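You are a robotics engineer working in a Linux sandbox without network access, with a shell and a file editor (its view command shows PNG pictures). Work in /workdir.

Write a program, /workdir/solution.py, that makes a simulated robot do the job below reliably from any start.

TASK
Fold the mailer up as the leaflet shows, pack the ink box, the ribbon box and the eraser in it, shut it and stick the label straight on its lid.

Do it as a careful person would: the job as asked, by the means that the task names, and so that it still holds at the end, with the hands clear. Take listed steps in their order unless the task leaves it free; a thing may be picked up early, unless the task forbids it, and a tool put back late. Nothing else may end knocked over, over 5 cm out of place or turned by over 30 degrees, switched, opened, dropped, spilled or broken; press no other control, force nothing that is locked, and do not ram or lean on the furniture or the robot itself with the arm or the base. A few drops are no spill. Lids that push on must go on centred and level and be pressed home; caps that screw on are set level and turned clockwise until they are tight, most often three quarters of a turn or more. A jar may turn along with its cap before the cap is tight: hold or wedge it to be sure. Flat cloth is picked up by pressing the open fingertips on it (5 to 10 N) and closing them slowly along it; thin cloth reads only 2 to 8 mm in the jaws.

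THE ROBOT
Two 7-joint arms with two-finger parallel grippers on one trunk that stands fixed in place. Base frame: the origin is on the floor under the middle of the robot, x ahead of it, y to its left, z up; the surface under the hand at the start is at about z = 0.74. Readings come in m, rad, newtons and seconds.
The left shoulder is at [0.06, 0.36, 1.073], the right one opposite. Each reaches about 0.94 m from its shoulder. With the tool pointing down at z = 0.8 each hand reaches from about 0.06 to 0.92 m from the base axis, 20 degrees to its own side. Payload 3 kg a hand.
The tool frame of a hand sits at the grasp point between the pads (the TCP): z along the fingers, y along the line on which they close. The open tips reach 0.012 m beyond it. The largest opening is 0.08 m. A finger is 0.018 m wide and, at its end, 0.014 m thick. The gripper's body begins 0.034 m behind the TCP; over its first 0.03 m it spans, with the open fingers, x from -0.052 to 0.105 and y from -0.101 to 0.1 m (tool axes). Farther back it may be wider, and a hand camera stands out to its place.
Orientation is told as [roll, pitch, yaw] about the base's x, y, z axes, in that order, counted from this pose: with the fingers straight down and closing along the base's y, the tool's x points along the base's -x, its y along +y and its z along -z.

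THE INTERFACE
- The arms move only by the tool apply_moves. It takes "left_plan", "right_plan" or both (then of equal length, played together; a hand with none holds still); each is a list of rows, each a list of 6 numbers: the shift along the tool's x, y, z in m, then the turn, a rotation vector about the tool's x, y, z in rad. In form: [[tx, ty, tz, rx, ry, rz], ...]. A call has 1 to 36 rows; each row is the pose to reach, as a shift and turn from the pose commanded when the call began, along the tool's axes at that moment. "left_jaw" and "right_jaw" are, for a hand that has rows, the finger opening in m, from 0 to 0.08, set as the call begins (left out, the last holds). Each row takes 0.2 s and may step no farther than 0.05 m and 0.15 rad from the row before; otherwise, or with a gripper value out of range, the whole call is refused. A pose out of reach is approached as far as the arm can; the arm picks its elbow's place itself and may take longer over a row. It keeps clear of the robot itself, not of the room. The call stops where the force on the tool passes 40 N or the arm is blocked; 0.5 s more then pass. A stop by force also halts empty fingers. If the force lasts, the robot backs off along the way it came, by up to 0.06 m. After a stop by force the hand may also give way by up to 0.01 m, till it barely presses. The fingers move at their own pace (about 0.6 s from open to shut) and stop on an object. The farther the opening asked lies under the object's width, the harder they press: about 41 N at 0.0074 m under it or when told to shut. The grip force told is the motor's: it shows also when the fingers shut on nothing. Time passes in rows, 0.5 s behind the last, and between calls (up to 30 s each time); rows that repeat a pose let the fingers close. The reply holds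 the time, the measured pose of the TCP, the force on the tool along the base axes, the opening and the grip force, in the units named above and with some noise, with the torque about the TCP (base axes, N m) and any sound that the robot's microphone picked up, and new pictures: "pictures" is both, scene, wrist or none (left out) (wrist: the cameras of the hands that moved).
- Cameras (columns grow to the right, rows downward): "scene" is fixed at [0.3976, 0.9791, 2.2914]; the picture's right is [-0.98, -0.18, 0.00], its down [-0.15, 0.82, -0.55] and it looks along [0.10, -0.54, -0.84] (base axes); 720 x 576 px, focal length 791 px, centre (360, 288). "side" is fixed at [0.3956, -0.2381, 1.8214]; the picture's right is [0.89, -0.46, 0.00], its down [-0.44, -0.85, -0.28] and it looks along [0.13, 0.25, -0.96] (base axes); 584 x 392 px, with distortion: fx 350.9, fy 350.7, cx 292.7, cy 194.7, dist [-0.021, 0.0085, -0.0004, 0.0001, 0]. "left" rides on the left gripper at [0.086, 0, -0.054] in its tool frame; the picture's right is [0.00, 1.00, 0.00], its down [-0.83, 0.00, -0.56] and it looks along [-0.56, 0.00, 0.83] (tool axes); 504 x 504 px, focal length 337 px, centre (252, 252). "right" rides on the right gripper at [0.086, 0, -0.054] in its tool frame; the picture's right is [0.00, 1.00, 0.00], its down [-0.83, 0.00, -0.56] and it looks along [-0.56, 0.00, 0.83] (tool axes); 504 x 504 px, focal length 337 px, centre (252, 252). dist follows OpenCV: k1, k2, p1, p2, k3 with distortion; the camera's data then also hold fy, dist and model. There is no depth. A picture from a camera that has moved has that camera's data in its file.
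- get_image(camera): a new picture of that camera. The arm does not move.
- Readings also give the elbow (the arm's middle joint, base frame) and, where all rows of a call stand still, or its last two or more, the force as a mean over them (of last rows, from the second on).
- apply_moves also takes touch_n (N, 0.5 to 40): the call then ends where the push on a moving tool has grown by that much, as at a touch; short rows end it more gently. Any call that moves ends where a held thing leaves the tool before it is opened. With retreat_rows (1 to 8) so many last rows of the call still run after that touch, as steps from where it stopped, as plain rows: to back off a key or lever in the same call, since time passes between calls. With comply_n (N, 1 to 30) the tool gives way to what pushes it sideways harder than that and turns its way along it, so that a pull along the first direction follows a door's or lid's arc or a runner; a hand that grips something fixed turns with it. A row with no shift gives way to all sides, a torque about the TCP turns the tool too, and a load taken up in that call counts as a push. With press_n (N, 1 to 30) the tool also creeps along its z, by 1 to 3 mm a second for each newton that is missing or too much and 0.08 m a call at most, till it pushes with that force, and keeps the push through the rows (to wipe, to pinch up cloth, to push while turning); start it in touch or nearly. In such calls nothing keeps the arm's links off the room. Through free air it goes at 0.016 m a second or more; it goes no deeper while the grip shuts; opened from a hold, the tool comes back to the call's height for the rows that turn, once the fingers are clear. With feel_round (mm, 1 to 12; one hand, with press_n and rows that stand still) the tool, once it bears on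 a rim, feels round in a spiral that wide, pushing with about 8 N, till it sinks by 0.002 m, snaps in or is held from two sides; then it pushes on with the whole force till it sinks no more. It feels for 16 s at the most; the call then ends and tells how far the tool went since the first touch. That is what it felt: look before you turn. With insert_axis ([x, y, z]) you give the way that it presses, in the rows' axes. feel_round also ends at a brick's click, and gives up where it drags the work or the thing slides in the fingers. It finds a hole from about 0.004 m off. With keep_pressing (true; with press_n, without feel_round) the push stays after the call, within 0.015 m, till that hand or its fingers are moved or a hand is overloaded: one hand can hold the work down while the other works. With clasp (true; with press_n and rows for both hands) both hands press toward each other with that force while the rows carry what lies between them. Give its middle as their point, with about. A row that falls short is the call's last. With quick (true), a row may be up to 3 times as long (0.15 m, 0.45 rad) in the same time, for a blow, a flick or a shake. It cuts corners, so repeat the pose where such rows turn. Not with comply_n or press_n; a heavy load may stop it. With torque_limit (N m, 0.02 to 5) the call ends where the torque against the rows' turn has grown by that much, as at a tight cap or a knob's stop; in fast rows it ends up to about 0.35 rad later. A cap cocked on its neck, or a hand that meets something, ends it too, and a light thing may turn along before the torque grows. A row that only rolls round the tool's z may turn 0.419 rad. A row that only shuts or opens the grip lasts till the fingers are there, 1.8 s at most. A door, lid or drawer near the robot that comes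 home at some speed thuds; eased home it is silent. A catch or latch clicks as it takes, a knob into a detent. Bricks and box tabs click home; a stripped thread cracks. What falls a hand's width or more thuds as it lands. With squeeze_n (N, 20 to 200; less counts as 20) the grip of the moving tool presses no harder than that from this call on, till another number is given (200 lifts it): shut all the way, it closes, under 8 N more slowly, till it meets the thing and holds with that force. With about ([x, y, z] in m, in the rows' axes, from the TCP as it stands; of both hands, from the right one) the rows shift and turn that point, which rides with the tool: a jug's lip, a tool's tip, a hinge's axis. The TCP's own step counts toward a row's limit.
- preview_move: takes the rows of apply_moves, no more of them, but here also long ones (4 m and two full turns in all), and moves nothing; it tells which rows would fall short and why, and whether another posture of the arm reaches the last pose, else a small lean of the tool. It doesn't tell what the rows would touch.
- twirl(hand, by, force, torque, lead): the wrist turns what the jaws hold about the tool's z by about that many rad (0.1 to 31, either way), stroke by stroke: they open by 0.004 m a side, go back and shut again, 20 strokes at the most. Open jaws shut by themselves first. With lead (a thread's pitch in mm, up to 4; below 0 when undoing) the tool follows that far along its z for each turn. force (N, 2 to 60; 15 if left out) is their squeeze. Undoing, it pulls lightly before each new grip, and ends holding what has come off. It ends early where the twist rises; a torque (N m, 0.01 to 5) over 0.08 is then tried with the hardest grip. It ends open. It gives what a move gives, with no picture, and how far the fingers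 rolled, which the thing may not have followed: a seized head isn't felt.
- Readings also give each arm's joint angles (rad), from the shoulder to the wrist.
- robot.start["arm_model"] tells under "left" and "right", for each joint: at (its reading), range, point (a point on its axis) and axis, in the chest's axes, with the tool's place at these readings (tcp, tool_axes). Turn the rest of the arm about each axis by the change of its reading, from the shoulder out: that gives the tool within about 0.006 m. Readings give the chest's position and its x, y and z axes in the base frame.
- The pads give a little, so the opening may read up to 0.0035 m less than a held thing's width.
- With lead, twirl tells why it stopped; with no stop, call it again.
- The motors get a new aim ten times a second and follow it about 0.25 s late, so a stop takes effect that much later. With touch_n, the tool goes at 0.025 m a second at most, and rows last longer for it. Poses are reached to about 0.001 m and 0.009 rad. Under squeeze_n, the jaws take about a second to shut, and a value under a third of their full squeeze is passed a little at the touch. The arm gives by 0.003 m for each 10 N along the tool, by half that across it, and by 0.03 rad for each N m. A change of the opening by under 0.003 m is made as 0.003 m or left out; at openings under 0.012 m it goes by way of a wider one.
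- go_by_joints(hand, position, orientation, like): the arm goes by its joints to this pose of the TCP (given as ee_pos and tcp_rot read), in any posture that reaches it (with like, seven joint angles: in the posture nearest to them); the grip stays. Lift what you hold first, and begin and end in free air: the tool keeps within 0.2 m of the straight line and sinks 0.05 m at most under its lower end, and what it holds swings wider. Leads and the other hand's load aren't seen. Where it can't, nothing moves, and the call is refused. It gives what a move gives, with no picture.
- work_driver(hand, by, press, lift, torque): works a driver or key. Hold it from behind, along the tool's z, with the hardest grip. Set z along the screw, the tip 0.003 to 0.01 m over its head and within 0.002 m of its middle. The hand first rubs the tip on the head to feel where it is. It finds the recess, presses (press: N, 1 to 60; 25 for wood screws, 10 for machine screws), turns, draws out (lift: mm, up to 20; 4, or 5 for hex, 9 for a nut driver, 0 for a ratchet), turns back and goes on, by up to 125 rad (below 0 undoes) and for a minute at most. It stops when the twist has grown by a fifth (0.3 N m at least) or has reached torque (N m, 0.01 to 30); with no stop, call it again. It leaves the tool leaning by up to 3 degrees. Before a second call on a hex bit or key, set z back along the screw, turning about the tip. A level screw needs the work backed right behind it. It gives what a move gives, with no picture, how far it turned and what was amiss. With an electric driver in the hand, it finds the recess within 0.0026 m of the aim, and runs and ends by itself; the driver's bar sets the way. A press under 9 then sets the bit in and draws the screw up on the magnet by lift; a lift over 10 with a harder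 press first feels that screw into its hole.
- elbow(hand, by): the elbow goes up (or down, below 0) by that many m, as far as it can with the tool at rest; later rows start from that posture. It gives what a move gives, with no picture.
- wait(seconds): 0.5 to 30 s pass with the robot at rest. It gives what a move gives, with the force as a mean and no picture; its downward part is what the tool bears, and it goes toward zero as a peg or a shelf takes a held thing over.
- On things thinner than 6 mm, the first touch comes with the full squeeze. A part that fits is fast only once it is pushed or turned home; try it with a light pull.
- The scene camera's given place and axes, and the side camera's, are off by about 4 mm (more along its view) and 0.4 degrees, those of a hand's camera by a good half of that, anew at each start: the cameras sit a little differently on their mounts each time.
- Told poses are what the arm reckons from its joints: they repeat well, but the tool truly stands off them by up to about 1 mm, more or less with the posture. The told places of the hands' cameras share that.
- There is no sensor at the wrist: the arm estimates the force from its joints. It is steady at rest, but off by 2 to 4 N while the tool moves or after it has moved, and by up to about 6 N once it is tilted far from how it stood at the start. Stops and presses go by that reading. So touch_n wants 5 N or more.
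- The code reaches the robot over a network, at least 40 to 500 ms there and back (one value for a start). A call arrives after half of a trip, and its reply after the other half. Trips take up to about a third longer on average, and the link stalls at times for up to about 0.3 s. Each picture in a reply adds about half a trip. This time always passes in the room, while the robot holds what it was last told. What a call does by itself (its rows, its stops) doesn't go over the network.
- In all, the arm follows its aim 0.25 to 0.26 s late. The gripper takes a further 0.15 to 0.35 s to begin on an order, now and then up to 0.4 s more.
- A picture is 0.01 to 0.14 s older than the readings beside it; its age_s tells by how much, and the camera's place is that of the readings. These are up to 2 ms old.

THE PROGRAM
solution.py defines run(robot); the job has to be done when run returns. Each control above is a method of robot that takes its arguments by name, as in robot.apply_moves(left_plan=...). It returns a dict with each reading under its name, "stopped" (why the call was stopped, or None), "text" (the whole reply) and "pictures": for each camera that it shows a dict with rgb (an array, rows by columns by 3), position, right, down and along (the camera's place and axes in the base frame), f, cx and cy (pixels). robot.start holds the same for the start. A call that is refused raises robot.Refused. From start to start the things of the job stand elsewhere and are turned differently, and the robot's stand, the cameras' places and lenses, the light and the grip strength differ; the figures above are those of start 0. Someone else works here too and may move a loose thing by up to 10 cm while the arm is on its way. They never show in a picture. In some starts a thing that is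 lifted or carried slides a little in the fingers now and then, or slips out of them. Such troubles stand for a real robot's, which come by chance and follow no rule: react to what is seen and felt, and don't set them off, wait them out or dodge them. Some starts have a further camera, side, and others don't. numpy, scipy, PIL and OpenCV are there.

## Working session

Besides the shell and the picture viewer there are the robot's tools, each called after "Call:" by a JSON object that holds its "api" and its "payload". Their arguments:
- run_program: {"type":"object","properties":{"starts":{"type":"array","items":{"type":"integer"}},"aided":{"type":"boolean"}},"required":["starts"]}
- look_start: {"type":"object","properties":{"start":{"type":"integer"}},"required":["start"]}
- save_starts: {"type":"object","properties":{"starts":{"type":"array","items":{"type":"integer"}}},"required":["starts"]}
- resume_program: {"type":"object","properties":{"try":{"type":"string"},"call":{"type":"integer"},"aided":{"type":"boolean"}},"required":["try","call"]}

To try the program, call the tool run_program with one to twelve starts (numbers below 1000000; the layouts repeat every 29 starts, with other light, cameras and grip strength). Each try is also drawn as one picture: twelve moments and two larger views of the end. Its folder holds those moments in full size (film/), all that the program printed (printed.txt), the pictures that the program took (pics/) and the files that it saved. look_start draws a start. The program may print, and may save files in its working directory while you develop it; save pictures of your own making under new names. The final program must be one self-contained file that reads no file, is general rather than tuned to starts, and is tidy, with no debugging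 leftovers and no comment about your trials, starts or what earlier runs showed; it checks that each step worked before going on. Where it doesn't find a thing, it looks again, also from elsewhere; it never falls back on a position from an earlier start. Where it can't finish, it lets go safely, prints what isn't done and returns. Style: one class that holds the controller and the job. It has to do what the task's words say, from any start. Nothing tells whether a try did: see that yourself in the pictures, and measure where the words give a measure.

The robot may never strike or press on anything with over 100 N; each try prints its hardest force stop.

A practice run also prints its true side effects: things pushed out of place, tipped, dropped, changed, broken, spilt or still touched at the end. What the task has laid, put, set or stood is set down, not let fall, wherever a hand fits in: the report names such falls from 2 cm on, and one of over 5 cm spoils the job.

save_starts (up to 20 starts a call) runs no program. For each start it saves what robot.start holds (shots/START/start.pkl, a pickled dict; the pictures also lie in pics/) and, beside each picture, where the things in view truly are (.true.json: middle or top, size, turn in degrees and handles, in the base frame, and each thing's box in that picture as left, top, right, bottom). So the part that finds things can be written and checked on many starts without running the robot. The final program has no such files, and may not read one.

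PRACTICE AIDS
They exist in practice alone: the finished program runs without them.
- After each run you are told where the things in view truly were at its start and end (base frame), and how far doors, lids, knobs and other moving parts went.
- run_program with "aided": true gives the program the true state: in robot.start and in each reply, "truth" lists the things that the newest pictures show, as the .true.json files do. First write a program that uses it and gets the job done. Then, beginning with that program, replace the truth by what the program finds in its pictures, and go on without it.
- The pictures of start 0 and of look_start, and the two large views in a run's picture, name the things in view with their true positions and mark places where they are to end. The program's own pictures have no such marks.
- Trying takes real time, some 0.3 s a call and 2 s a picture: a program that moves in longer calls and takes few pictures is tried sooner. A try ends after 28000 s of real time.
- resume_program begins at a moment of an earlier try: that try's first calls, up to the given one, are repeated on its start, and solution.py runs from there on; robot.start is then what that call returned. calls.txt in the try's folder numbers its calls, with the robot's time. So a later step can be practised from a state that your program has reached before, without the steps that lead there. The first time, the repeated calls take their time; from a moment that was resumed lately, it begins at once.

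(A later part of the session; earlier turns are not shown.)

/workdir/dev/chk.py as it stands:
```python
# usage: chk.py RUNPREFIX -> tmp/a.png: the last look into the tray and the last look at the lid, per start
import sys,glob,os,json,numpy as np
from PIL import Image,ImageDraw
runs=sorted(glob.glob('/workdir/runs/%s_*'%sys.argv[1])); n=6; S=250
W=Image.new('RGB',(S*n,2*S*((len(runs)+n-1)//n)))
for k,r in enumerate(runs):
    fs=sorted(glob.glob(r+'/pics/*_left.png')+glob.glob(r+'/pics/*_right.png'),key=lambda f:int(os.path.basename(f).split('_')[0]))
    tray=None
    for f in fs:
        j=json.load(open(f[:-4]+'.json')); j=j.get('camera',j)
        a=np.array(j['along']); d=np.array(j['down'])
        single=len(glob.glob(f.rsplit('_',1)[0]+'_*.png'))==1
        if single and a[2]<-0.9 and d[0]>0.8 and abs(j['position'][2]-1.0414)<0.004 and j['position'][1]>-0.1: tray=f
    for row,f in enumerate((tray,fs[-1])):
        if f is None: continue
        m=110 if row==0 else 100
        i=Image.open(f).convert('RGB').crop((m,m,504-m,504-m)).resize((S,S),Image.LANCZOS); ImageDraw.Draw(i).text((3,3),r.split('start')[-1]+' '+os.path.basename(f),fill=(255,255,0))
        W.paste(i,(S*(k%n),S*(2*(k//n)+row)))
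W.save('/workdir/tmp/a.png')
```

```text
truly, at the start (base frame, m): mailer middle [0.483, 0.024, 0.741], turned -17.0 degrees; ink box middle [0.526, 0.379, 0.749], turned -5.0 degrees; mailer inside top [0.484, 0.028, 0.743], turned -17.0 degrees; ribbon box middle [0.393, 0.361, 0.748], turned 154.0 degrees; eraser middle [0.435, -0.188, 0.748], turned 58.0 degrees; label middle [0.545, -0.194, 0.799], turned -108.0 degrees; label feeder middle [0.581, -0.205, 0.775], turned -108.0 degrees; mailer right front ear middle [0.568, -0.084, 0.741], turned to -0.0 degrees (shut 90.0, open 0.0); mailer right inner wall middle [0.66, -0.03, 0.741], turned to -0.0 degrees (shut 90.0, open 0.0); mailer right wall top middle [0.63, -0.021, 0.741], turned to -0.0 degrees (shut 90.0, open 0.0); mailer right outer wall middle [0.599, -0.011, 0.741], turned to -0.0 degrees (shut 90.0, open 0.0); mailer tuck flap middle [0.55, 0.247, 0.741], turned to -0.0 degrees (shut 90.0, open 0.0); mailer front wall middle [0.46, -0.052, 0.741], turned to 0.0 degrees (shut 90.0, open 0.0); mailer right back ear middle [0.613, 0.067, 0.741], turned to 0.0 degrees (shut 90.0, open 0.0); mailer lid middle [0.529, 0.176, 0.741], turned to -0.0 degrees (shut 90.0, open 0.0); mailer left lid wing middle [0.43, 0.206, 0.741], turned to 0.0 degrees (shut 90.0, open 0.0)
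truly, at the end (base frame, m): mailer middle [0.466, 0.169, 0.741], turned -85.0 degrees; ink box middle [0.466, 0.21, 0.752], turned 4.0 degrees; mailer inside top [0.47, 0.17, 0.743], turned -85.0 degrees; ribbon box middle [0.471, 0.126, 0.751], turned -176.0 degrees; eraser middle [0.473, 0.168, 0.751], turned 5.0 degrees; label middle [0.469, 0.147, 0.798], turned -85.0 degrees; label feeder middle [0.581, -0.205, 0.775], turned -108.0 degrees; mailer left wall top middle [0.458, 0.259, 0.799], turned to 87.8 degrees (shut 90.0, open 0.0); mailer left outer wall middle [0.458, 0.263, 0.77], turned to 89.5 degrees (shut 90.0, open 0.0); mailer left back ear middle [0.487, 0.261, 0.768], turned to 89.4 degrees (shut 90.0, open 0.0); mailer left inner wall middle [0.459, 0.256, 0.771], turned to 91.4 degrees (shut 90.0, open 0.0); mailer left lid wing middle [0.461, 0.246, 0.776], turned to 103.2 degrees (shut 90.0, open 0.0); mailer left front ear middle [0.429, 0.257, 0.769], turned to 89.4 degrees (shut 90.0, open 0.0)
truly, parts that move: mailer right front ear turns from 90 (shut) to 0 (open) degrees: -0 at the start, -32.1 to 143.8 on the way, 89.4 at the end; mailer right inner wall turns from 90 (shut) to 0 (open) degrees: -0 at the start, -0.1 to 154.6 on the way, 92.9 at the end; mailer right wall top turns from 90 (shut) to 0 (open) degrees: -0 at the start, -1.4 to 89.3 on the way, 86.4 at the end; mailer right outer wall turns from 90 (shut) to 0 (open) degrees: -0 at the start, -0 to 90.4 on the way, 89.5 at the end; mailer tuck flap turns from 90 (shut) to 0 (open) degrees: -0 at the start, -2.7 to 111.8 on the way, 88 at the end; mailer front wall turns from 90 (shut) to 0 (open) degrees: 0 at the start, 0 to 150.4 on the way, 89.3 at the end; mailer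 right back ear turns from 90 (shut) to 0 (open) degrees: 0 at the start, 0 to 144.1 on the way, 89.4 at the end; mailer lid turns from 90 (shut) to 0 (open) degrees: -0 at the start, -58.1 to 91.5 on the way, 91.5 at the end
done

start 402: the program ran to its end; ended at 1293 s after 612 calls; force stops 0; side effects: none; picture: runs/165_start402/film.png
truly, at the start (base frame, m): mailer middle [0.55, -0.055, 0.741], turned 163.0 degrees; ink box middle [0.445, 0.159, 0.749], turned -66.0 degrees; mailer inside top [0.549, -0.059, 0.743], turned 163.0 degrees; ribbon box middle [0.535, 0.203, 0.748], turned 79.0 degrees; eraser middle [0.4, -0.314, 0.748], turned 125.0 degrees; label middle [0.593, -0.371, 0.799], turned -55.0 degrees; label feeder middle [0.623, -0.349, 0.775], turned -55.0 degrees; mailer tuck flap middle [0.481, -0.277, 0.741], turned to -0.0 degrees (shut 90.0, open 0.0); mailer left lid wing middle [0.601, -0.237, 0.741], turned to 0.0 degrees (shut 90.0, open 0.0); mailer lid middle [0.503, -0.206, 0.741], turned to -0.0 degrees (shut 90.0, open 0.0); mailer front wall middle [0.574, 0.021, 0.741], turned to 0.0 degrees (shut 90.0, open 0.0); mailer right front ear middle [0.466, 0.054, 0.741], turned to -0.0 degrees (shut 90.0, open 0.0); mailer left back ear middle [0.634, -0.163, 0.741], turned to 0.0 degrees (shut 90.0, open 0.0); mailer left front ear middle [0.681, -0.013, 0.741], turned to -0.0 degrees (shut 90.0, open 0.0); mailer back wall middle [0.526, -0.131, 0.741], turned to -0.0 degrees (shut 90.0, open 0.0); mailer right lid wing middle [0.405, -0.176, 0.741], turned to 0.0 degrees (shut 90.0, open 0.0)
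truly, at the end (base frame, m): mailer middle [0.492, 0.037, 0.741], turned -89.0 degrees; ink box middle [0.495, 0.077, 0.752], turned 2.0 degrees; mailer inside top [0.496, 0.038, 0.743], turned -89.0 degrees; ribbon box middle [0.495, -0.004, 0.751], turned -179.0 degrees; eraser middle [0.502, 0.035, 0.751], turned -179.0 degrees; label middle [0.491, 0.017, 0.798], turned -89.0 degrees; label feeder middle [0.623, -0.349, 0.775], turned -55.0 degrees; mailer left wall top middle [0.49, 0.128, 0.799], turned to 87.5 degrees (shut 90.0, open 0.0); mailer left outer wall middle [0.49, 0.131, 0.77], turned to 89.5 degrees (shut 90.0, open 0.0); mailer left front ear middle [0.46, 0.127, 0.769], turned to 89.4 degrees (shut 90.0, open 0.0); mailer left inner wall middle [0.49, 0.124, 0.771], turned to 91.8 degrees (shut 90.0, open 0.0); mailer left back ear middle [0.518, 0.128, 0.768], turned to 89.4 degrees (shut 90.0, open 0.0); mailer left lid wing middle [0.491, 0.115, 0.776], turned to 103.3 degrees (shut 90.0, open 0.0); mailer right wall top middle [0.494, -0.053, 0.799], turned to 87.5 degrees (shut 90.0, open 0.0); mailer right outer wall middle [0.494, -0.056, 0.77], turned to 89.5 degrees (shut 90.0, open 0.0); mailer right front ear middle [0.464, -0.053, 0.769], turned to 89.4 degrees (shut 90.0, open 0.0)
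truly, parts that move: mailer tuck flap turns from 90 (shut) to 0 (open) degrees: -0 at the start, -2.6 to 113.3 on the way, 88 at the end; mailer left lid wing turns from 90 (shut) to 0 (open) degrees: 0 at the start, 0 to 172 on the way, 103.3 at the end; mailer lid turns from 90 (shut) to 0 (open) degrees: -0 at the start, -57.8 to 91.5 on the way, 91.5 at the end; mailer front wall turns from 90 (shut) to 0 (open) degrees: 0 at the start, 0 to 149.9 on the way, 89.3 at the end; mailer right front ear turns from 90 (shut) to 0 (open) degrees: -0 at the start, -30.9 to 147 on the way, 89.4 at the end; mailer left back ear turns from 90 (shut) to 0 (open) degrees: 0 at the start, -1.4 to 146.7 on the way, 89.4 at the end; mailer left front ear turns from 90 (shut) to 0 (open) degrees: -0 at the start, -30.9 to 145.8 on the way, 89.4 at the end; mailer back wall turns from 90 (shut) to 0 (open) degrees: -0 at the start, -0 to 91.2 on the way, 91.2 at the end
done

start 403: the program ran to its end; ended at 1152 s after 554 calls; force stops 0; side effects: none; picture: runs/165_start403/film.png
truly, at the start (base frame, m): mailer middle [0.333, 0.085, 0.741], turned -101.0 degrees; ink box middle [0.45, 0.395, 0.749], turned 92.0 degrees; mailer inside top [0.337, 0.085, 0.743], turned -101.0 degrees; ribbon box middle [0.617, 0.31, 0.748], turned -163.0 degrees; eraser middle [0.339, -0.237, 0.748], turned 115.0 degrees; label middle [0.522, -0.169, 0.799], turned -93.0 degrees; label feeder middle [0.559, -0.171, 0.775], turned -93.0 degrees; mailer right lid wing middle [0.468, -0.047, 0.741], turned to 0.0 degrees (shut 90.0, open 0.0); mailer left inner wall middle [0.37, 0.267, 0.741], turned to -0.0 degrees (shut 90.0, open 0.0); mailer left back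 ear middle [0.432, 0.18, 0.741], turned to 0.0 degrees (shut 90.0, open 0.0); mailer left wall top middle [0.363, 0.236, 0.741], turned to -0.0 degrees (shut 90.0, open 0.0); mailer left lid wing middle [0.509, 0.155, 0.741], turned to 0.0 degrees (shut 90.0, open 0.0); mailer tuck flap middle [0.562, 0.039, 0.741], turned to -0.0 degrees (shut 90.0, open 0.0); mailer left outer wall middle [0.357, 0.205, 0.741], turned to -0.0 degrees (shut 90.0, open 0.0); mailer right back ear middle [0.388, -0.04, 0.741], turned to 0.0 degrees (shut 90.0, open 0.0); mailer lid middle [0.488, 0.054, 0.741], turned to -0.0 degrees (shut 90.0, open 0.0)
truly, at the end (base frame, m): mailer middle [0.424, 0.199, 0.741], turned -86.0 degrees; ink box middle [0.424, 0.241, 0.752], turned -177.0 degrees; mailer inside top [0.428, 0.199, 0.743], turned -86.0 degrees; ribbon box middle [0.429, 0.155, 0.751], turned -176.0 degrees; eraser middle [0.428, 0.195, 0.751], turned 4.0 degrees; label middle [0.423, 0.18, 0.798], turned -86.0 degrees; label feeder middle [0.559, -0.171, 0.775], turned -93.0 degrees; mailer left wall top middle [0.417, 0.289, 0.799], turned to 88.6 degrees (shut 90.0, open 0.0); mailer left back ear middle [0.446, 0.291, 0.768], turned to 89.4 degrees (shut 90.0, open 0.0); mailer left outer wall middle [0.417, 0.292, 0.77], turned to 89.5 degrees (shut 90.0, open 0.0); mailer left inner wall middle [0.418, 0.285, 0.771], turned to 90.7 degrees (shut 90.0, open 0.0); mailer left lid wing middle [0.419, 0.276, 0.776], turned to 103.3 degrees (shut 90.0, open 0.0); mailer left front ear middle [0.388, 0.287, 0.769], turned to 89.4 degrees (shut 90.0, open 0.0)
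truly, parts that move: mailer right lid wing turns from 90 (shut) to 0 (open) degrees: 0 at the start, -0.4 to 172 on the way, 92.4 at the end; mailer left inner wall turns from 90 (shut) to 0 (open) degrees: -0 at the start, -0 to 154.5 on the way, 90.7 at the end; mailer left back ear turns from 90 (shut) to 0 (open) degrees: 0 at the start, -0.9 to 146.4 on the way, 89.4 at the end; mailer left wall top turns from 90 (shut) to 0 (open) degrees: -0 at the start, -1.7 to 91.4 on the way, 88.6 at the end; mailer left lid wing turns from 90 (shut) to 0 (open) degrees: 0 at the start, -0.1 to 172 on the way, 103.3 at the end; mailer tuck flap turns from 90 (shut) to 0 (open) degrees: -0 at the start, -2.6 to 113.2 on the way, 88 at the end; mailer left outer wall turns from 90 (shut) to 0 (open) degrees: -0 at the start, -0 to 90.1 on the way, 89.5 at the end; mailer right back ear turns from 90 (shut) to 0 (open) degrees: 0 at the start, -0.9 to 143.4 on the way, 89.4 at the end
done

start 404: the program ran to its end; ended at 1455 s after 627 calls; force stops 3, the hardest at 40 N; side effects: none; picture: runs/165_start404/film.png
truly, at the start (base frame, m): mailer middle [0.411, 0.074, 0.741], turned -140.0 degrees; ink box middle [0.429, 0.342, 0.749], turned 23.0 degrees; mailer inside top [0.414, 0.071, 0.743], turned -140.0 degrees; ribbon box middle [0.596, 0.353, 0.748], turned -35.0 degrees; eraser middle [0.301, -0.212, 0.748], turned 48.0 degrees; label middle [0.487, -0.239, 0.799], turned -107.0 degrees; label feeder middle [0.523, -0.25, 0.775], turned -107.0 degrees; mailer tuck flap middle [0.562, -0.104, 0.741], turned to -0.0 degrees (shut 90.0, open 0.0); mailer left front ear middle [0.445, 0.206, 0.741], turned to -0.0 degrees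 (shut 90.0, open 0.0); mailer left wall top middle [0.528, 0.174, 0.741], turned to -0.0 degrees (shut 90.0, open 0.0); mailer left inner wall middle [0.552, 0.194, 0.741], turned to -0.0 degrees (shut 90.0, open 0.0); mailer left outer wall middle [0.504, 0.153, 0.741], turned to -0.0 degrees (shut 90.0, open 0.0); mailer lid middle [0.514, -0.047, 0.741], turned to -0.0 degrees (shut 90.0, open 0.0); mailer left lid wing middle [0.592, 0.02, 0.741], turned to 0.0 degrees (shut 90.0, open 0.0); mailer front wall middle [0.359, 0.134, 0.741], turned to 0.0 degrees (shut 90.0, open 0.0); mailer left back ear middle [0.547, 0.087, 0.741], turned to 0.0 degrees (shut 90.0, open 0.0)
truly, at the end (base frame, m): mailer middle [0.4, 0.128, 0.741], turned -84.0 degrees; ink box middle [0.403, 0.169, 0.752], turned 6.0 degrees; mailer inside top [0.404, 0.128, 0.743], turned -84.0 degrees; ribbon box middle [0.407, 0.084, 0.751], turned 5.0 degrees; eraser middle [0.408, 0.122, 0.751], turned 6.0 degrees; label middle [0.406, 0.107, 0.798], turned -83.0 degrees; label feeder middle [0.523, -0.25, 0.775], turned -107.0 degrees; mailer left wall top middle [0.391, 0.217, 0.799], turned to 87.1 degrees (shut 90.0, open 0.0); mailer left back ear middle [0.419, 0.22, 0.768], turned to 89.4 degrees (shut 90.0, open 0.0); mailer left outer wall middle [0.391, 0.221, 0.77], turned to 89.5 degrees (shut 90.0, open 0.0); mailer left inner wall middle [0.391, 0.214, 0.771], turned to 92.1 degrees (shut 90.0, open 0.0); mailer left lid wing middle [0.393, 0.205, 0.776], turned to 103.2 degrees (shut 90.0, open 0.0); mailer left front ear middle [0.362, 0.214, 0.769], turned to 89.4 degrees (shut 90.0, open 0.0)
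truly, parts that move: mailer tuck flap turns from 90 (shut) to 0 (open) degrees: -0 at the start, -2.6 to 114 on the way, 88 at the end; mailer left front ear turns from 90 (shut) to 0 (open) degrees: -0 at the start, -34.7 to 149.4 on the way, 89.4 at the end; mailer left wall top turns from 90 (shut) to 0 (open) degrees: -0 at the start, -1.7 to 89.6 on the way, 87.1 at the end; mailer left inner wall turns from 90 (shut) to 0 (open) degrees: -0 at the start, -0 to 154.6 on the way, 92.1 at the end; mailer left outer wall turns from 90 (shut) to 0 (open) degrees: -0 at the start, -0.1 to 90.5 on the way, 89.5 at the end; mailer lid turns from 90 (shut) to 0 (open) degrees: -0 at the start, -57.9 to 91.5 on the way, 91.5 at the end; mailer left lid wing turns from 90 (shut) to 0 (open) degrees: 0 at the start, 0 to 172 on the way, 103.2 at the end; mailer front wall turns from 90 (shut) to 0 (open) degrees: 0 at the start, 0 to 151 on the way, 89.3 at the end
trouble: stopped in row 5 (right hand): the force on the tool passed its limit at 40 N (the readings are from after the stop); the commanded pose is now the measured one
done

start 405: the program ran to its end; ended at 1252 s after 593 calls; force stops 0; side effects: none; picture: runs/165_start405/film.png
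truly, at the start (base frame, m): mailer middle [0.46, 0.003, 0.741], turned -123.0 degrees; ink box middle [0.401, 0.282, 0.749], turned -74.0 degrees; mailer inside top [0.463, 0.0, 0.743], turned -123.0 degrees; ribbon box middle [0.541, 0.272, 0.748], turned 31.0 degrees; eraser middle [0.403, -0.277, 0.748], turned 147.0 degrees; label middle [0.573, -0.256, 0.799], turned -122.0 degrees; mailer left inner wall middle [0.561, 0.157, 0.741], turned to -0.0 degrees (shut 90.0, open 0.0); mailer left wall top middle [0.544, 0.131, 0.741], turned to -0.0 degrees (shut 90.0, open 0.0); mailer right lid wing middle [0.536, -0.17, 0.741], turned to 0.0 degrees (shut 90.0, open 0.0); label feeder middle [0.605, -0.275, 0.775], turned -122.0 degrees; mailer right back ear middle [0.464, -0.135, 0.741], turned to 0.0 degrees (shut 90.0, open 0.0); mailer left outer wall middle [0.527, 0.105, 0.741], turned to -0.0 degrees (shut 90.0, open 0.0); mailer left back ear middle [0.587, 0.053, 0.741], turned to 0.0 degrees (shut 90.0, open 0.0); mailer left front ear middle [0.456, 0.14, 0.741], turned to -0.0 degrees (shut 90.0, open 0.0); mailer right wall top middle [0.375, -0.126, 0.741], turned to -0.0 degrees (shut 90.0, open 0.0); mailer right inner wall middle [0.358, -0.152, 0.741], turned to -0.0 degrees (shut 90.0, open 0.0)
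truly, at the end (base frame, m): mailer middle [0.474, 0.091, 0.741], turned -86.0 degrees; ink box middle [0.474, 0.131, 0.752], turned 4.0 degrees; mailer inside top [0.478, 0.091, 0.743], turned -86.0 degrees; ribbon box middle [0.479, 0.047, 0.751], turned 3.0 degrees; eraser middle [0.481, 0.087, 0.751], turned -176.0 degrees; label middle [0.475, 0.071, 0.798], turned -86.0 degrees; label feeder middle [0.605, -0.275, 0.775], turned -122.0 degrees; mailer left wall top middle [0.467, 0.181, 0.799], turned to 87.4 degrees (shut 90.0, open 0.0); mailer left outer wall middle [0.467, 0.184, 0.77], turned to 89.5 degrees (shut 90.0, open 0.0); mailer left back ear middle [0.496, 0.183, 0.768], turned to 89.4 degrees (shut 90.0, open 0.0); mailer left inner wall middle [0.467, 0.177, 0.771], turned to 91.9 degrees (shut 90.0, open 0.0); mailer left front ear middle [0.438, 0.179, 0.769], turned to 89.4 degrees (shut 90.0, open 0.0); mailer left lid wing middle [0.469, 0.168, 0.776], turned to 103.3 degrees (shut 90.0, open 0.0)
truly, parts that move: mailer left inner wall turns from 90 (shut) to 0 (open) degrees: -0 at the start, -0 to 154.6 on the way, 91.9 at the end; mailer left wall top turns from 90 (shut) to 0 (open) degrees: -0 at the start, -0.5 to 89.8 on the way, 87.4 at the end; mailer right lid wing turns from 90 (shut) to 0 (open) degrees: 0 at the start, -0.5 to 172 on the way, 91.6 at the end; mailer right back ear turns from 90 (shut) to 0 (open) degrees: 0 at the start, -1.4 to 148.4 on the way, 89.4 at the end; mailer left outer wall turns from 90 (shut) to 0 (open) degrees: -0 at the start, -0.1 to 90.5 on the way, 89.5 at the end; mailer left back ear turns from 90 (shut) to 0 (open) degrees: 0 at the start, -1.4 to 144.7 on the way, 89.4 at the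 end; mailer left front ear turns from 90 (shut) to 0 (open) degrees: -0 at the start, -42.7 to 146.6 on the way, 89.4 at the end; mailer right wall top turns from 90 (shut) to 0 (open) degrees: -0 at the start, -0.6 to 90.3 on the way, 87.4 at the end
done

start 406: the program ran to its end; ended at 1145 s after 538 calls; force stops 0; side effects: none; picture: runs/165_start406/film.png
truly, at the start (base frame, m): mailer middle [0.45, -0.005, 0.741], turned -80.0 degrees; ink box middle [0.532, 0.395, 0.749], turned -47.0 degrees; mailer inside top [0.454, -0.004, 0.743], turned -80.0 degrees; ribbon box middle [0.711, 0.155, 0.748], turned -104.0 degrees; eraser middle [0.529, -0.412, 0.748], turned 136.0 degrees; label middle [0.637, -0.274, 0.799], turned -115.0 degrees; mailer left back ear middle [0.509, 0.119, 0.741], turned to 0.0 degrees (shut 90.0, open 0.0); label feeder middle [0.671, -0.29, 0.775], turned -115.0 degrees; mailer left wall top middle [0.425, 0.147, 0.741], turned to -0.0 degrees (shut 90.0, open 0.0); mailer left outer wall middle [0.43, 0.116, 0.741], turned to -0.0 degrees (shut 90.0, open 0.0); mailer left inner wall middle [0.42, 0.177, 0.741], turned to -0.0 degrees (shut 90.0, open 0.0); mailer left lid wing middle [0.59, 0.123, 0.741], turned to 0.0 degrees (shut 90.0, open 0.0); mailer back wall middle [0.529, 0.008, 0.741], turned to -0.0 degrees (shut 90.0, open 0.0); mailer right inner wall middle [0.481, -0.187, 0.741], turned to -0.0 degrees (shut 90.0, open 0.0); mailer left front ear middle [0.354, 0.093, 0.741], turned to -0.0 degrees (shut 90.0, open 0.0); mailer lid middle [0.607, 0.021, 0.741], turned to -0.0 degrees (shut 90.0, open 0.0)
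truly, at the end (base frame, m): mailer middle [0.506, 0.061, 0.741], turned -87.0 degrees; ink box middle [0.511, 0.101, 0.752], turned 3.0 degrees; mailer inside top [0.51, 0.061, 0.743], turned -87.0 degrees; ribbon box middle [0.513, 0.017, 0.751], turned 3.0 degrees; eraser middle [0.513, 0.059, 0.751], turned -176.0 degrees; label middle [0.508, 0.041, 0.798], turned -87.0 degrees; label feeder middle [0.671, -0.29, 0.775], turned -115.0 degrees; mailer left wall top middle [0.501, 0.151, 0.799], turned to 87.0 degrees (shut 90.0, open 0.0); mailer left outer wall middle [0.501, 0.155, 0.77], turned to 89.5 degrees (shut 90.0, open 0.0); mailer left front ear middle [0.472, 0.149, 0.769], turned to 89.4 degrees (shut 90.0, open 0.0); mailer left inner wall middle [0.501, 0.147, 0.771], turned to 92.2 degrees (shut 90.0, open 0.0); mailer left back ear middle [0.53, 0.153, 0.768], turned to 89.4 degrees (shut 90.0, open 0.0); mailer left lid wing middle [0.503, 0.138, 0.776], turned to 103.2 degrees (shut 90.0, open 0.0); mailer right wall top middle [0.512, -0.029, 0.799], turned to 87.1 degrees (shut 90.0, open 0.0); mailer right outer wall middle [0.512, -0.032, 0.77], turned to 89.5 degrees (shut 90.0, open 0.0); mailer right front ear middle [0.483, -0.031, 0.769], turned to 89.4 degrees (shut 90.0, open 0.0)
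truly, parts that move: mailer left back ear turns from 90 (shut) to 0 (open) degrees: 0 at the start, -1.4 to 149.6 on the way, 89.4 at the end; mailer left wall top turns from 90 (shut) to 0 (open) degrees: -0 at the start, -1.6 to 89.4 on the way, 87 at the end; mailer left outer wall turns from 90 (shut) to 0 (open) degrees: -0 at the start, -0 to 90.5 on the way, 89.5 at the end; mailer left inner wall turns from 90 (shut) to 0 (open) degrees: -0 at the start, -0 to 154.6 on the way, 92.2 at the end; mailer left lid wing turns from 90 (shut) to 0 (open) degrees: 0 at the start, 0 to 172 on the way, 103.2 at the end; mailer back wall turns from 90 (shut) to 0 (open) degrees: -0 at the start, -0 to 91.2 on the way, 91.2 at the end; mailer right inner wall turns from 90 (shut) to 0 (open) degrees: -0 at the start, -0.1 to 153.8 on the way, 92.2 at the end; mailer left front ear turns from 90 (shut) to 0 (open) degrees: -0 at the start, -33.1 to 148.1 on the way, 89.4 at the end
done

start 407: the program ran to its end; ended at 1344 s after 619 calls; force stops 0; side effects: none; picture: runs/165_start407/film.png
truly, at the start (base frame, m): mailer middle [0.391, -0.034, 0.741], turned -96.0 degrees; ink box middle [0.596, 0.282, 0.749], turned -81.0 degrees; mailer inside top [0.395, -0.034, 0.743], turned -96.0 degrees; ribbon box middle [0.394, 0.29, 0.748], turned 144.0 degrees; eraser middle [0.387, -0.313, 0.748], turned 104.0 degrees; label middle [0.531, -0.258, 0.799], turned -121.0 degrees; label feeder middle [0.563, -0.277, 0.775], turned -121.0 degrees; mailer right lid wing middle [0.538, -0.153, 0.741], turned to 0.0 degrees (shut 90.0, open 0.0); mailer right back ear middle [0.457, -0.154, 0.741], turned to 0.0 degrees (shut 90.0, open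 0.0); mailer tuck flap middle [0.623, -0.058, 0.741], turned to -0.0 degrees (shut 90.0, open 0.0); mailer left inner wall middle [0.411, 0.15, 0.741], turned to -0.0 degrees (shut 90.0, open 0.0); mailer lid middle [0.549, -0.051, 0.741], turned to -0.0 degrees (shut 90.0, open 0.0); mailer left wall top middle [0.407, 0.119, 0.741], turned to -0.0 degrees (shut 90.0, open 0.0); mailer left outer wall middle [0.404, 0.088, 0.741], turned to -0.0 degrees (shut 90.0, open 0.0); mailer left back ear middle [0.481, 0.07, 0.741], turned to 0.0 degrees (shut 90.0, open 0.0); mailer right inner wall middle [0.372, -0.218, 0.741], turned to -0.0 degrees (shut 90.0, open 0.0)
truly, at the end (base frame, m): mailer middle [0.407, 0.103, 0.741], turned -81.0 degrees; ink box middle [0.409, 0.145, 0.752], turned 8.0 degrees; mailer inside top [0.411, 0.103, 0.743], turned -81.0 degrees; ribbon box middle [0.414, 0.063, 0.751], turned -172.0 degrees; eraser middle [0.411, 0.1, 0.751], turned 9.0 degrees; label middle [0.411, 0.081, 0.798], turned -81.0 degrees; label feeder middle [0.563, -0.277, 0.775], turned -121.0 degrees; mailer left wall top middle [0.393, 0.192, 0.799], turned to 87.5 degrees (shut 90.0, open 0.0); mailer left back ear middle [0.421, 0.196, 0.768], turned to 89.4 degrees (shut 90.0, open 0.0); mailer left outer wall middle [0.393, 0.195, 0.77], turned to 89.5 degrees (shut 90.0, open 0.0); mailer left inner wall middle [0.394, 0.188, 0.771], turned to 91.8 degrees (shut 90.0, open 0.0); mailer left lid wing middle [0.396, 0.179, 0.776], turned to 103.3 degrees (shut 90.0, open 0.0); mailer left front ear middle [0.364, 0.187, 0.769], turned to 89.4 degrees (shut 90.0, open 0.0)
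truly, parts that move: mailer right lid wing turns from 90 (shut) to 0 (open) degrees: 0 at the start, -0.4 to 172 on the way, 90.4 at the end; mailer right back ear turns from 90 (shut) to 0 (open) degrees: 0 at the start, 0 to 142.6 on the way, 89.4 at the end; mailer tuck flap turns from 90 (shut) to 0 (open) degrees: -0 at the start, -2.5 to 113.6 on the way, 88 at the end; mailer left inner wall turns from 90 (shut) to 0 (open) degrees: -0 at the start, -0 to 154.6 on the way, 91.8 at the end; mailer lid turns from 90 (shut) to 0 (open) degrees: -0 at the start, -58.4 to 91.5 on the way, 91.5 at the end; mailer left wall top turns from 90 (shut) to 0 (open) degrees: -0 at the start, -1.6 to 90.3 on the way, 87.5 at the end; mailer left outer wall turns from 90 (shut) to 0 (open) degrees: -0 at the start, -0 to 90.5 on the way, 89.5 at the end; mailer left back ear turns from 90 (shut) to 0 (open) degrees: 0 at the start, 0 to 145.7 on the way, 89.4 at the end
trouble: the side wall did not fold over the ears
done

start 408: the program ran to its end; ended at 1258 s after 575 calls; force stops 1, the hardest at 40 N; side effects: none; picture: runs/165_start408/film.png
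truly, at the start (base frame, m): mailer middle [0.476, 0.051, 0.741], turned 28.0 degrees; ink box middle [0.423, 0.411, 0.749], turned -11.0 degrees; mailer inside top [0.474, 0.054, 0.743], turned 28.0 degrees; ribbon box middle [0.545, 0.335, 0.748], turned 27.0 degrees; eraser middle [0.308, -0.219, 0.748], turned -180.0 degrees; label middle [0.375, -0.295, 0.799], turned -88.0 degrees; mailer right lid wing middle [0.491, 0.239, 0.741], turned to 0.0 degrees (shut 90.0, open 0.0); mailer right back ear middle [0.537, 0.173, 0.741], turned to 0.0 degrees (shut 90.0, open 0.0); mailer front wall middle [0.514, -0.019, 0.741], turned to 0.0 degrees (shut 90.0, open 0.0); mailer left front ear middle [0.414, -0.072, 0.741], turned to -0.0 degrees (shut 90.0, open 0.0); mailer right inner wall middle [0.638, 0.139, 0.741], turned to -0.0 degrees (shut 90.0, open 0.0); mailer right wall top middle [0.611, 0.124, 0.741], turned to -0.0 degrees (shut 90.0, open 0.0); mailer right outer wall middle [0.583, 0.109, 0.741], turned to -0.0 degrees (shut 90.0, open 0.0); label feeder middle [0.413, -0.294, 0.775], turned -88.0 degrees; mailer left outer wall middle [0.368, -0.007, 0.741], turned to -0.0 degrees (shut 90.0, open 0.0); mailer lid middle [0.4, 0.19, 0.741], turned to -0.0 degrees (shut 90.0, open 0.0)
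truly, at the end (base frame, m): mailer middle [0.388, 0.096, 0.741], turned -85.0 degrees; ink box middle [0.384, 0.137, 0.752], turned 5.0 degrees; mailer inside top [0.392, 0.096, 0.743], turned -85.0 degrees; ribbon box middle [0.391, 0.054, 0.751], turned 3.0 degrees; eraser middle [0.395, 0.095, 0.751], turned 5.0 degrees; label middle [0.391, 0.075, 0.798], turned -86.0 degrees; label feeder middle [0.413, -0.294, 0.775], turned -88.0 degrees; mailer left wall top middle [0.381, 0.186, 0.799], turned to 87.6 degrees (shut 90.0, open 0.0); mailer left back ear middle [0.409, 0.188, 0.768], turned to 89.4 degrees (shut 90.0, open 0.0); mailer left outer wall middle [0.381, 0.189, 0.77], turned to 89.5 degrees (shut 90.0, open 0.0); mailer left inner wall middle [0.381, 0.182, 0.771], turned to 91.7 degrees (shut 90.0, open 0.0); mailer left lid wing middle [0.383, 0.173, 0.776], turned to 103.3 degrees (shut 90.0, open 0.0); mailer left front ear middle [0.352, 0.183, 0.769], turned to 89.4 degrees (shut 90.0, open 0.0)
truly, parts that move: mailer right lid wing turns from 90 (shut) to 0 (open) degrees: 0 at the start, 0 to 172 on the way, 91.8 at the end; mailer right back ear turns from 90 (shut) to 0 (open) degrees: 0 at the start, -0.9 to 147.3 on the way, 89.4 at the end; mailer front wall turns from 90 (shut) to 0 (open) degrees: 0 at the start, 0 to 152.3 on the way, 89.3 at the end; mailer left front ear turns from 90 (shut) to 0 (open) degrees: -0 at the start, -39.3 to 143.1 on the way, 89.4 at the end; mailer right inner wall turns from 90 (shut) to 0 (open) degrees: -0 at the start, -0.1 to 154.5 on the way, 92.3 at the end; mailer right wall top turns from 90 (shut) to 0 (open) degrees: -0 at the start, -1.5 to 90.1 on the way, 86.9 at the end; mailer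 right outer wall turns from 90 (shut) to 0 (open) degrees: -0 at the start, -0 to 90.5 on the way, 89.5 at the end; mailer left outer wall turns from 90 (shut) to 0 (open) degrees: -0 at the start, -0 to 90.5 on the way, 89.5 at the end
done

start 409: the program ran to its end; ended at 1180 s after 569 calls; force stops 1, the hardest at 40 N; side effects: none; picture: runs/165_start409/film.png
truly, at the start (base frame, m): mailer middle [0.555, 0.04, 0.741], turned -76.0 degrees; ink box middle [0.466, 0.297, 0.749], turned -122.0 degrees; mailer inside top [0.558, 0.041, 0.743], turned -76.0 degrees; ribbon box middle [0.593, 0.362, 0.748], turned 146.0 degrees; eraser middle [0.466, -0.362, 0.748], turned -115.0 degrees; label middle [0.744, -0.151, 0.799], turned -110.0 degrees; mailer left inner wall middle [0.511, 0.219, 0.741], turned to -0.0 degrees (shut 90.0, open 0.0); mailer left wall top middle [0.518, 0.189, 0.741], turned to -0.0 degrees (shut 90.0, open 0.0); mailer right front ear middle [0.505, -0.088, 0.741], turned to -0.0 degrees (shut 90.0, open 0.0); mailer right inner wall middle [0.598, -0.14, 0.741], turned to -0.0 degrees (shut 90.0, open 0.0); mailer right wall top middle [0.591, -0.11, 0.741], turned to -0.0 degrees (shut 90.0, open 0.0); mailer right outer wall middle [0.584, -0.079, 0.741], turned to -0.0 degrees (shut 90.0, open 0.0); mailer left outer wall middle [0.526, 0.158, 0.741], turned to -0.0 degrees (shut 90.0, open 0.0); mailer left back ear middle [0.604, 0.168, 0.741], turned to 0.0 degrees (shut 90.0, open 0.0); mailer right back ear middle [0.658, -0.051, 0.741], turned to 0.0 degrees (shut 90.0, open 0.0); mailer left front ear middle [0.452, 0.13, 0.741], turned to -0.0 degrees (shut 90.0, open 0.0)
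truly, at the end (base frame, m): mailer middle [0.559, 0.162, 0.741], turned -88.0 degrees; ink box middle [0.562, 0.202, 0.752], turned -177.0 degrees; ribbon box middle [0.563, 0.119, 0.751], turned -178.0 degrees; eraser middle [0.57, 0.156, 0.751], turned -178.0 degrees; label middle [0.559, 0.142, 0.798], turned -88.0 degrees; mailer left wall top middle [0.555, 0.253, 0.799], turned to 87.0 degrees (shut 90.0, open 0.0); mailer left front ear middle [0.526, 0.251, 0.769], turned to 89.4 degrees (shut 90.0, open 0.0); mailer left outer wall middle [0.555, 0.256, 0.77], turned to 89.5 degrees (shut 90.0, open 0.0); mailer left inner wall middle [0.555, 0.249, 0.771], turned to 92.3 degrees (shut 90.0, open 0.0); mailer left lid wing middle [0.557, 0.24, 0.776], turned to 103.2 degrees (shut 90.0, open 0.0); mailer left back ear middle [0.584, 0.254, 0.768], turned to 89.4 degrees (shut 90.0, open 0.0)
truly, parts that move: mailer left inner wall turns from 90 (shut) to 0 (open) degrees: -0 at the start, -0 to 154.5 on the way, 92.3 at the end; mailer left wall top turns from 90 (shut) to 0 (open) degrees: -0 at the start, -0.5 to 89.6 on the way, 87 at the end; mailer right front ear turns from 90 (shut) to 0 (open) degrees: -0 at the start, -39.7 to 144.2 on the way, 89.4 at the end; mailer right inner wall turns from 90 (shut) to 0 (open) degrees: -0 at the start, -0.1 to 154.3 on the way, 92.7 at the end; mailer right wall top turns from 90 (shut) to 0 (open) degrees: -0 at the start, -0.6 to 89.7 on the way, 86.6 at the end; mailer right outer wall turns from 90 (shut) to 0 (open) degrees: -0 at the start, -0.1 to 90.5 on the way, 89.5 at the end; mailer left outer wall turns from 90 (shut) to 0 (open) degrees: -0 at the start, -0 to 90.5 on the way, 89.5 at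 the end; mailer left back ear turns from 90 (shut) to 0 (open) degrees: 0 at the start, -1.3 to 147.4 on the way, 89.4 at the end
trouble: the ink box was not caught
done
```

```bash
cd /workdir; python3 dev/chk.py 165
```

```text
(no output)
```

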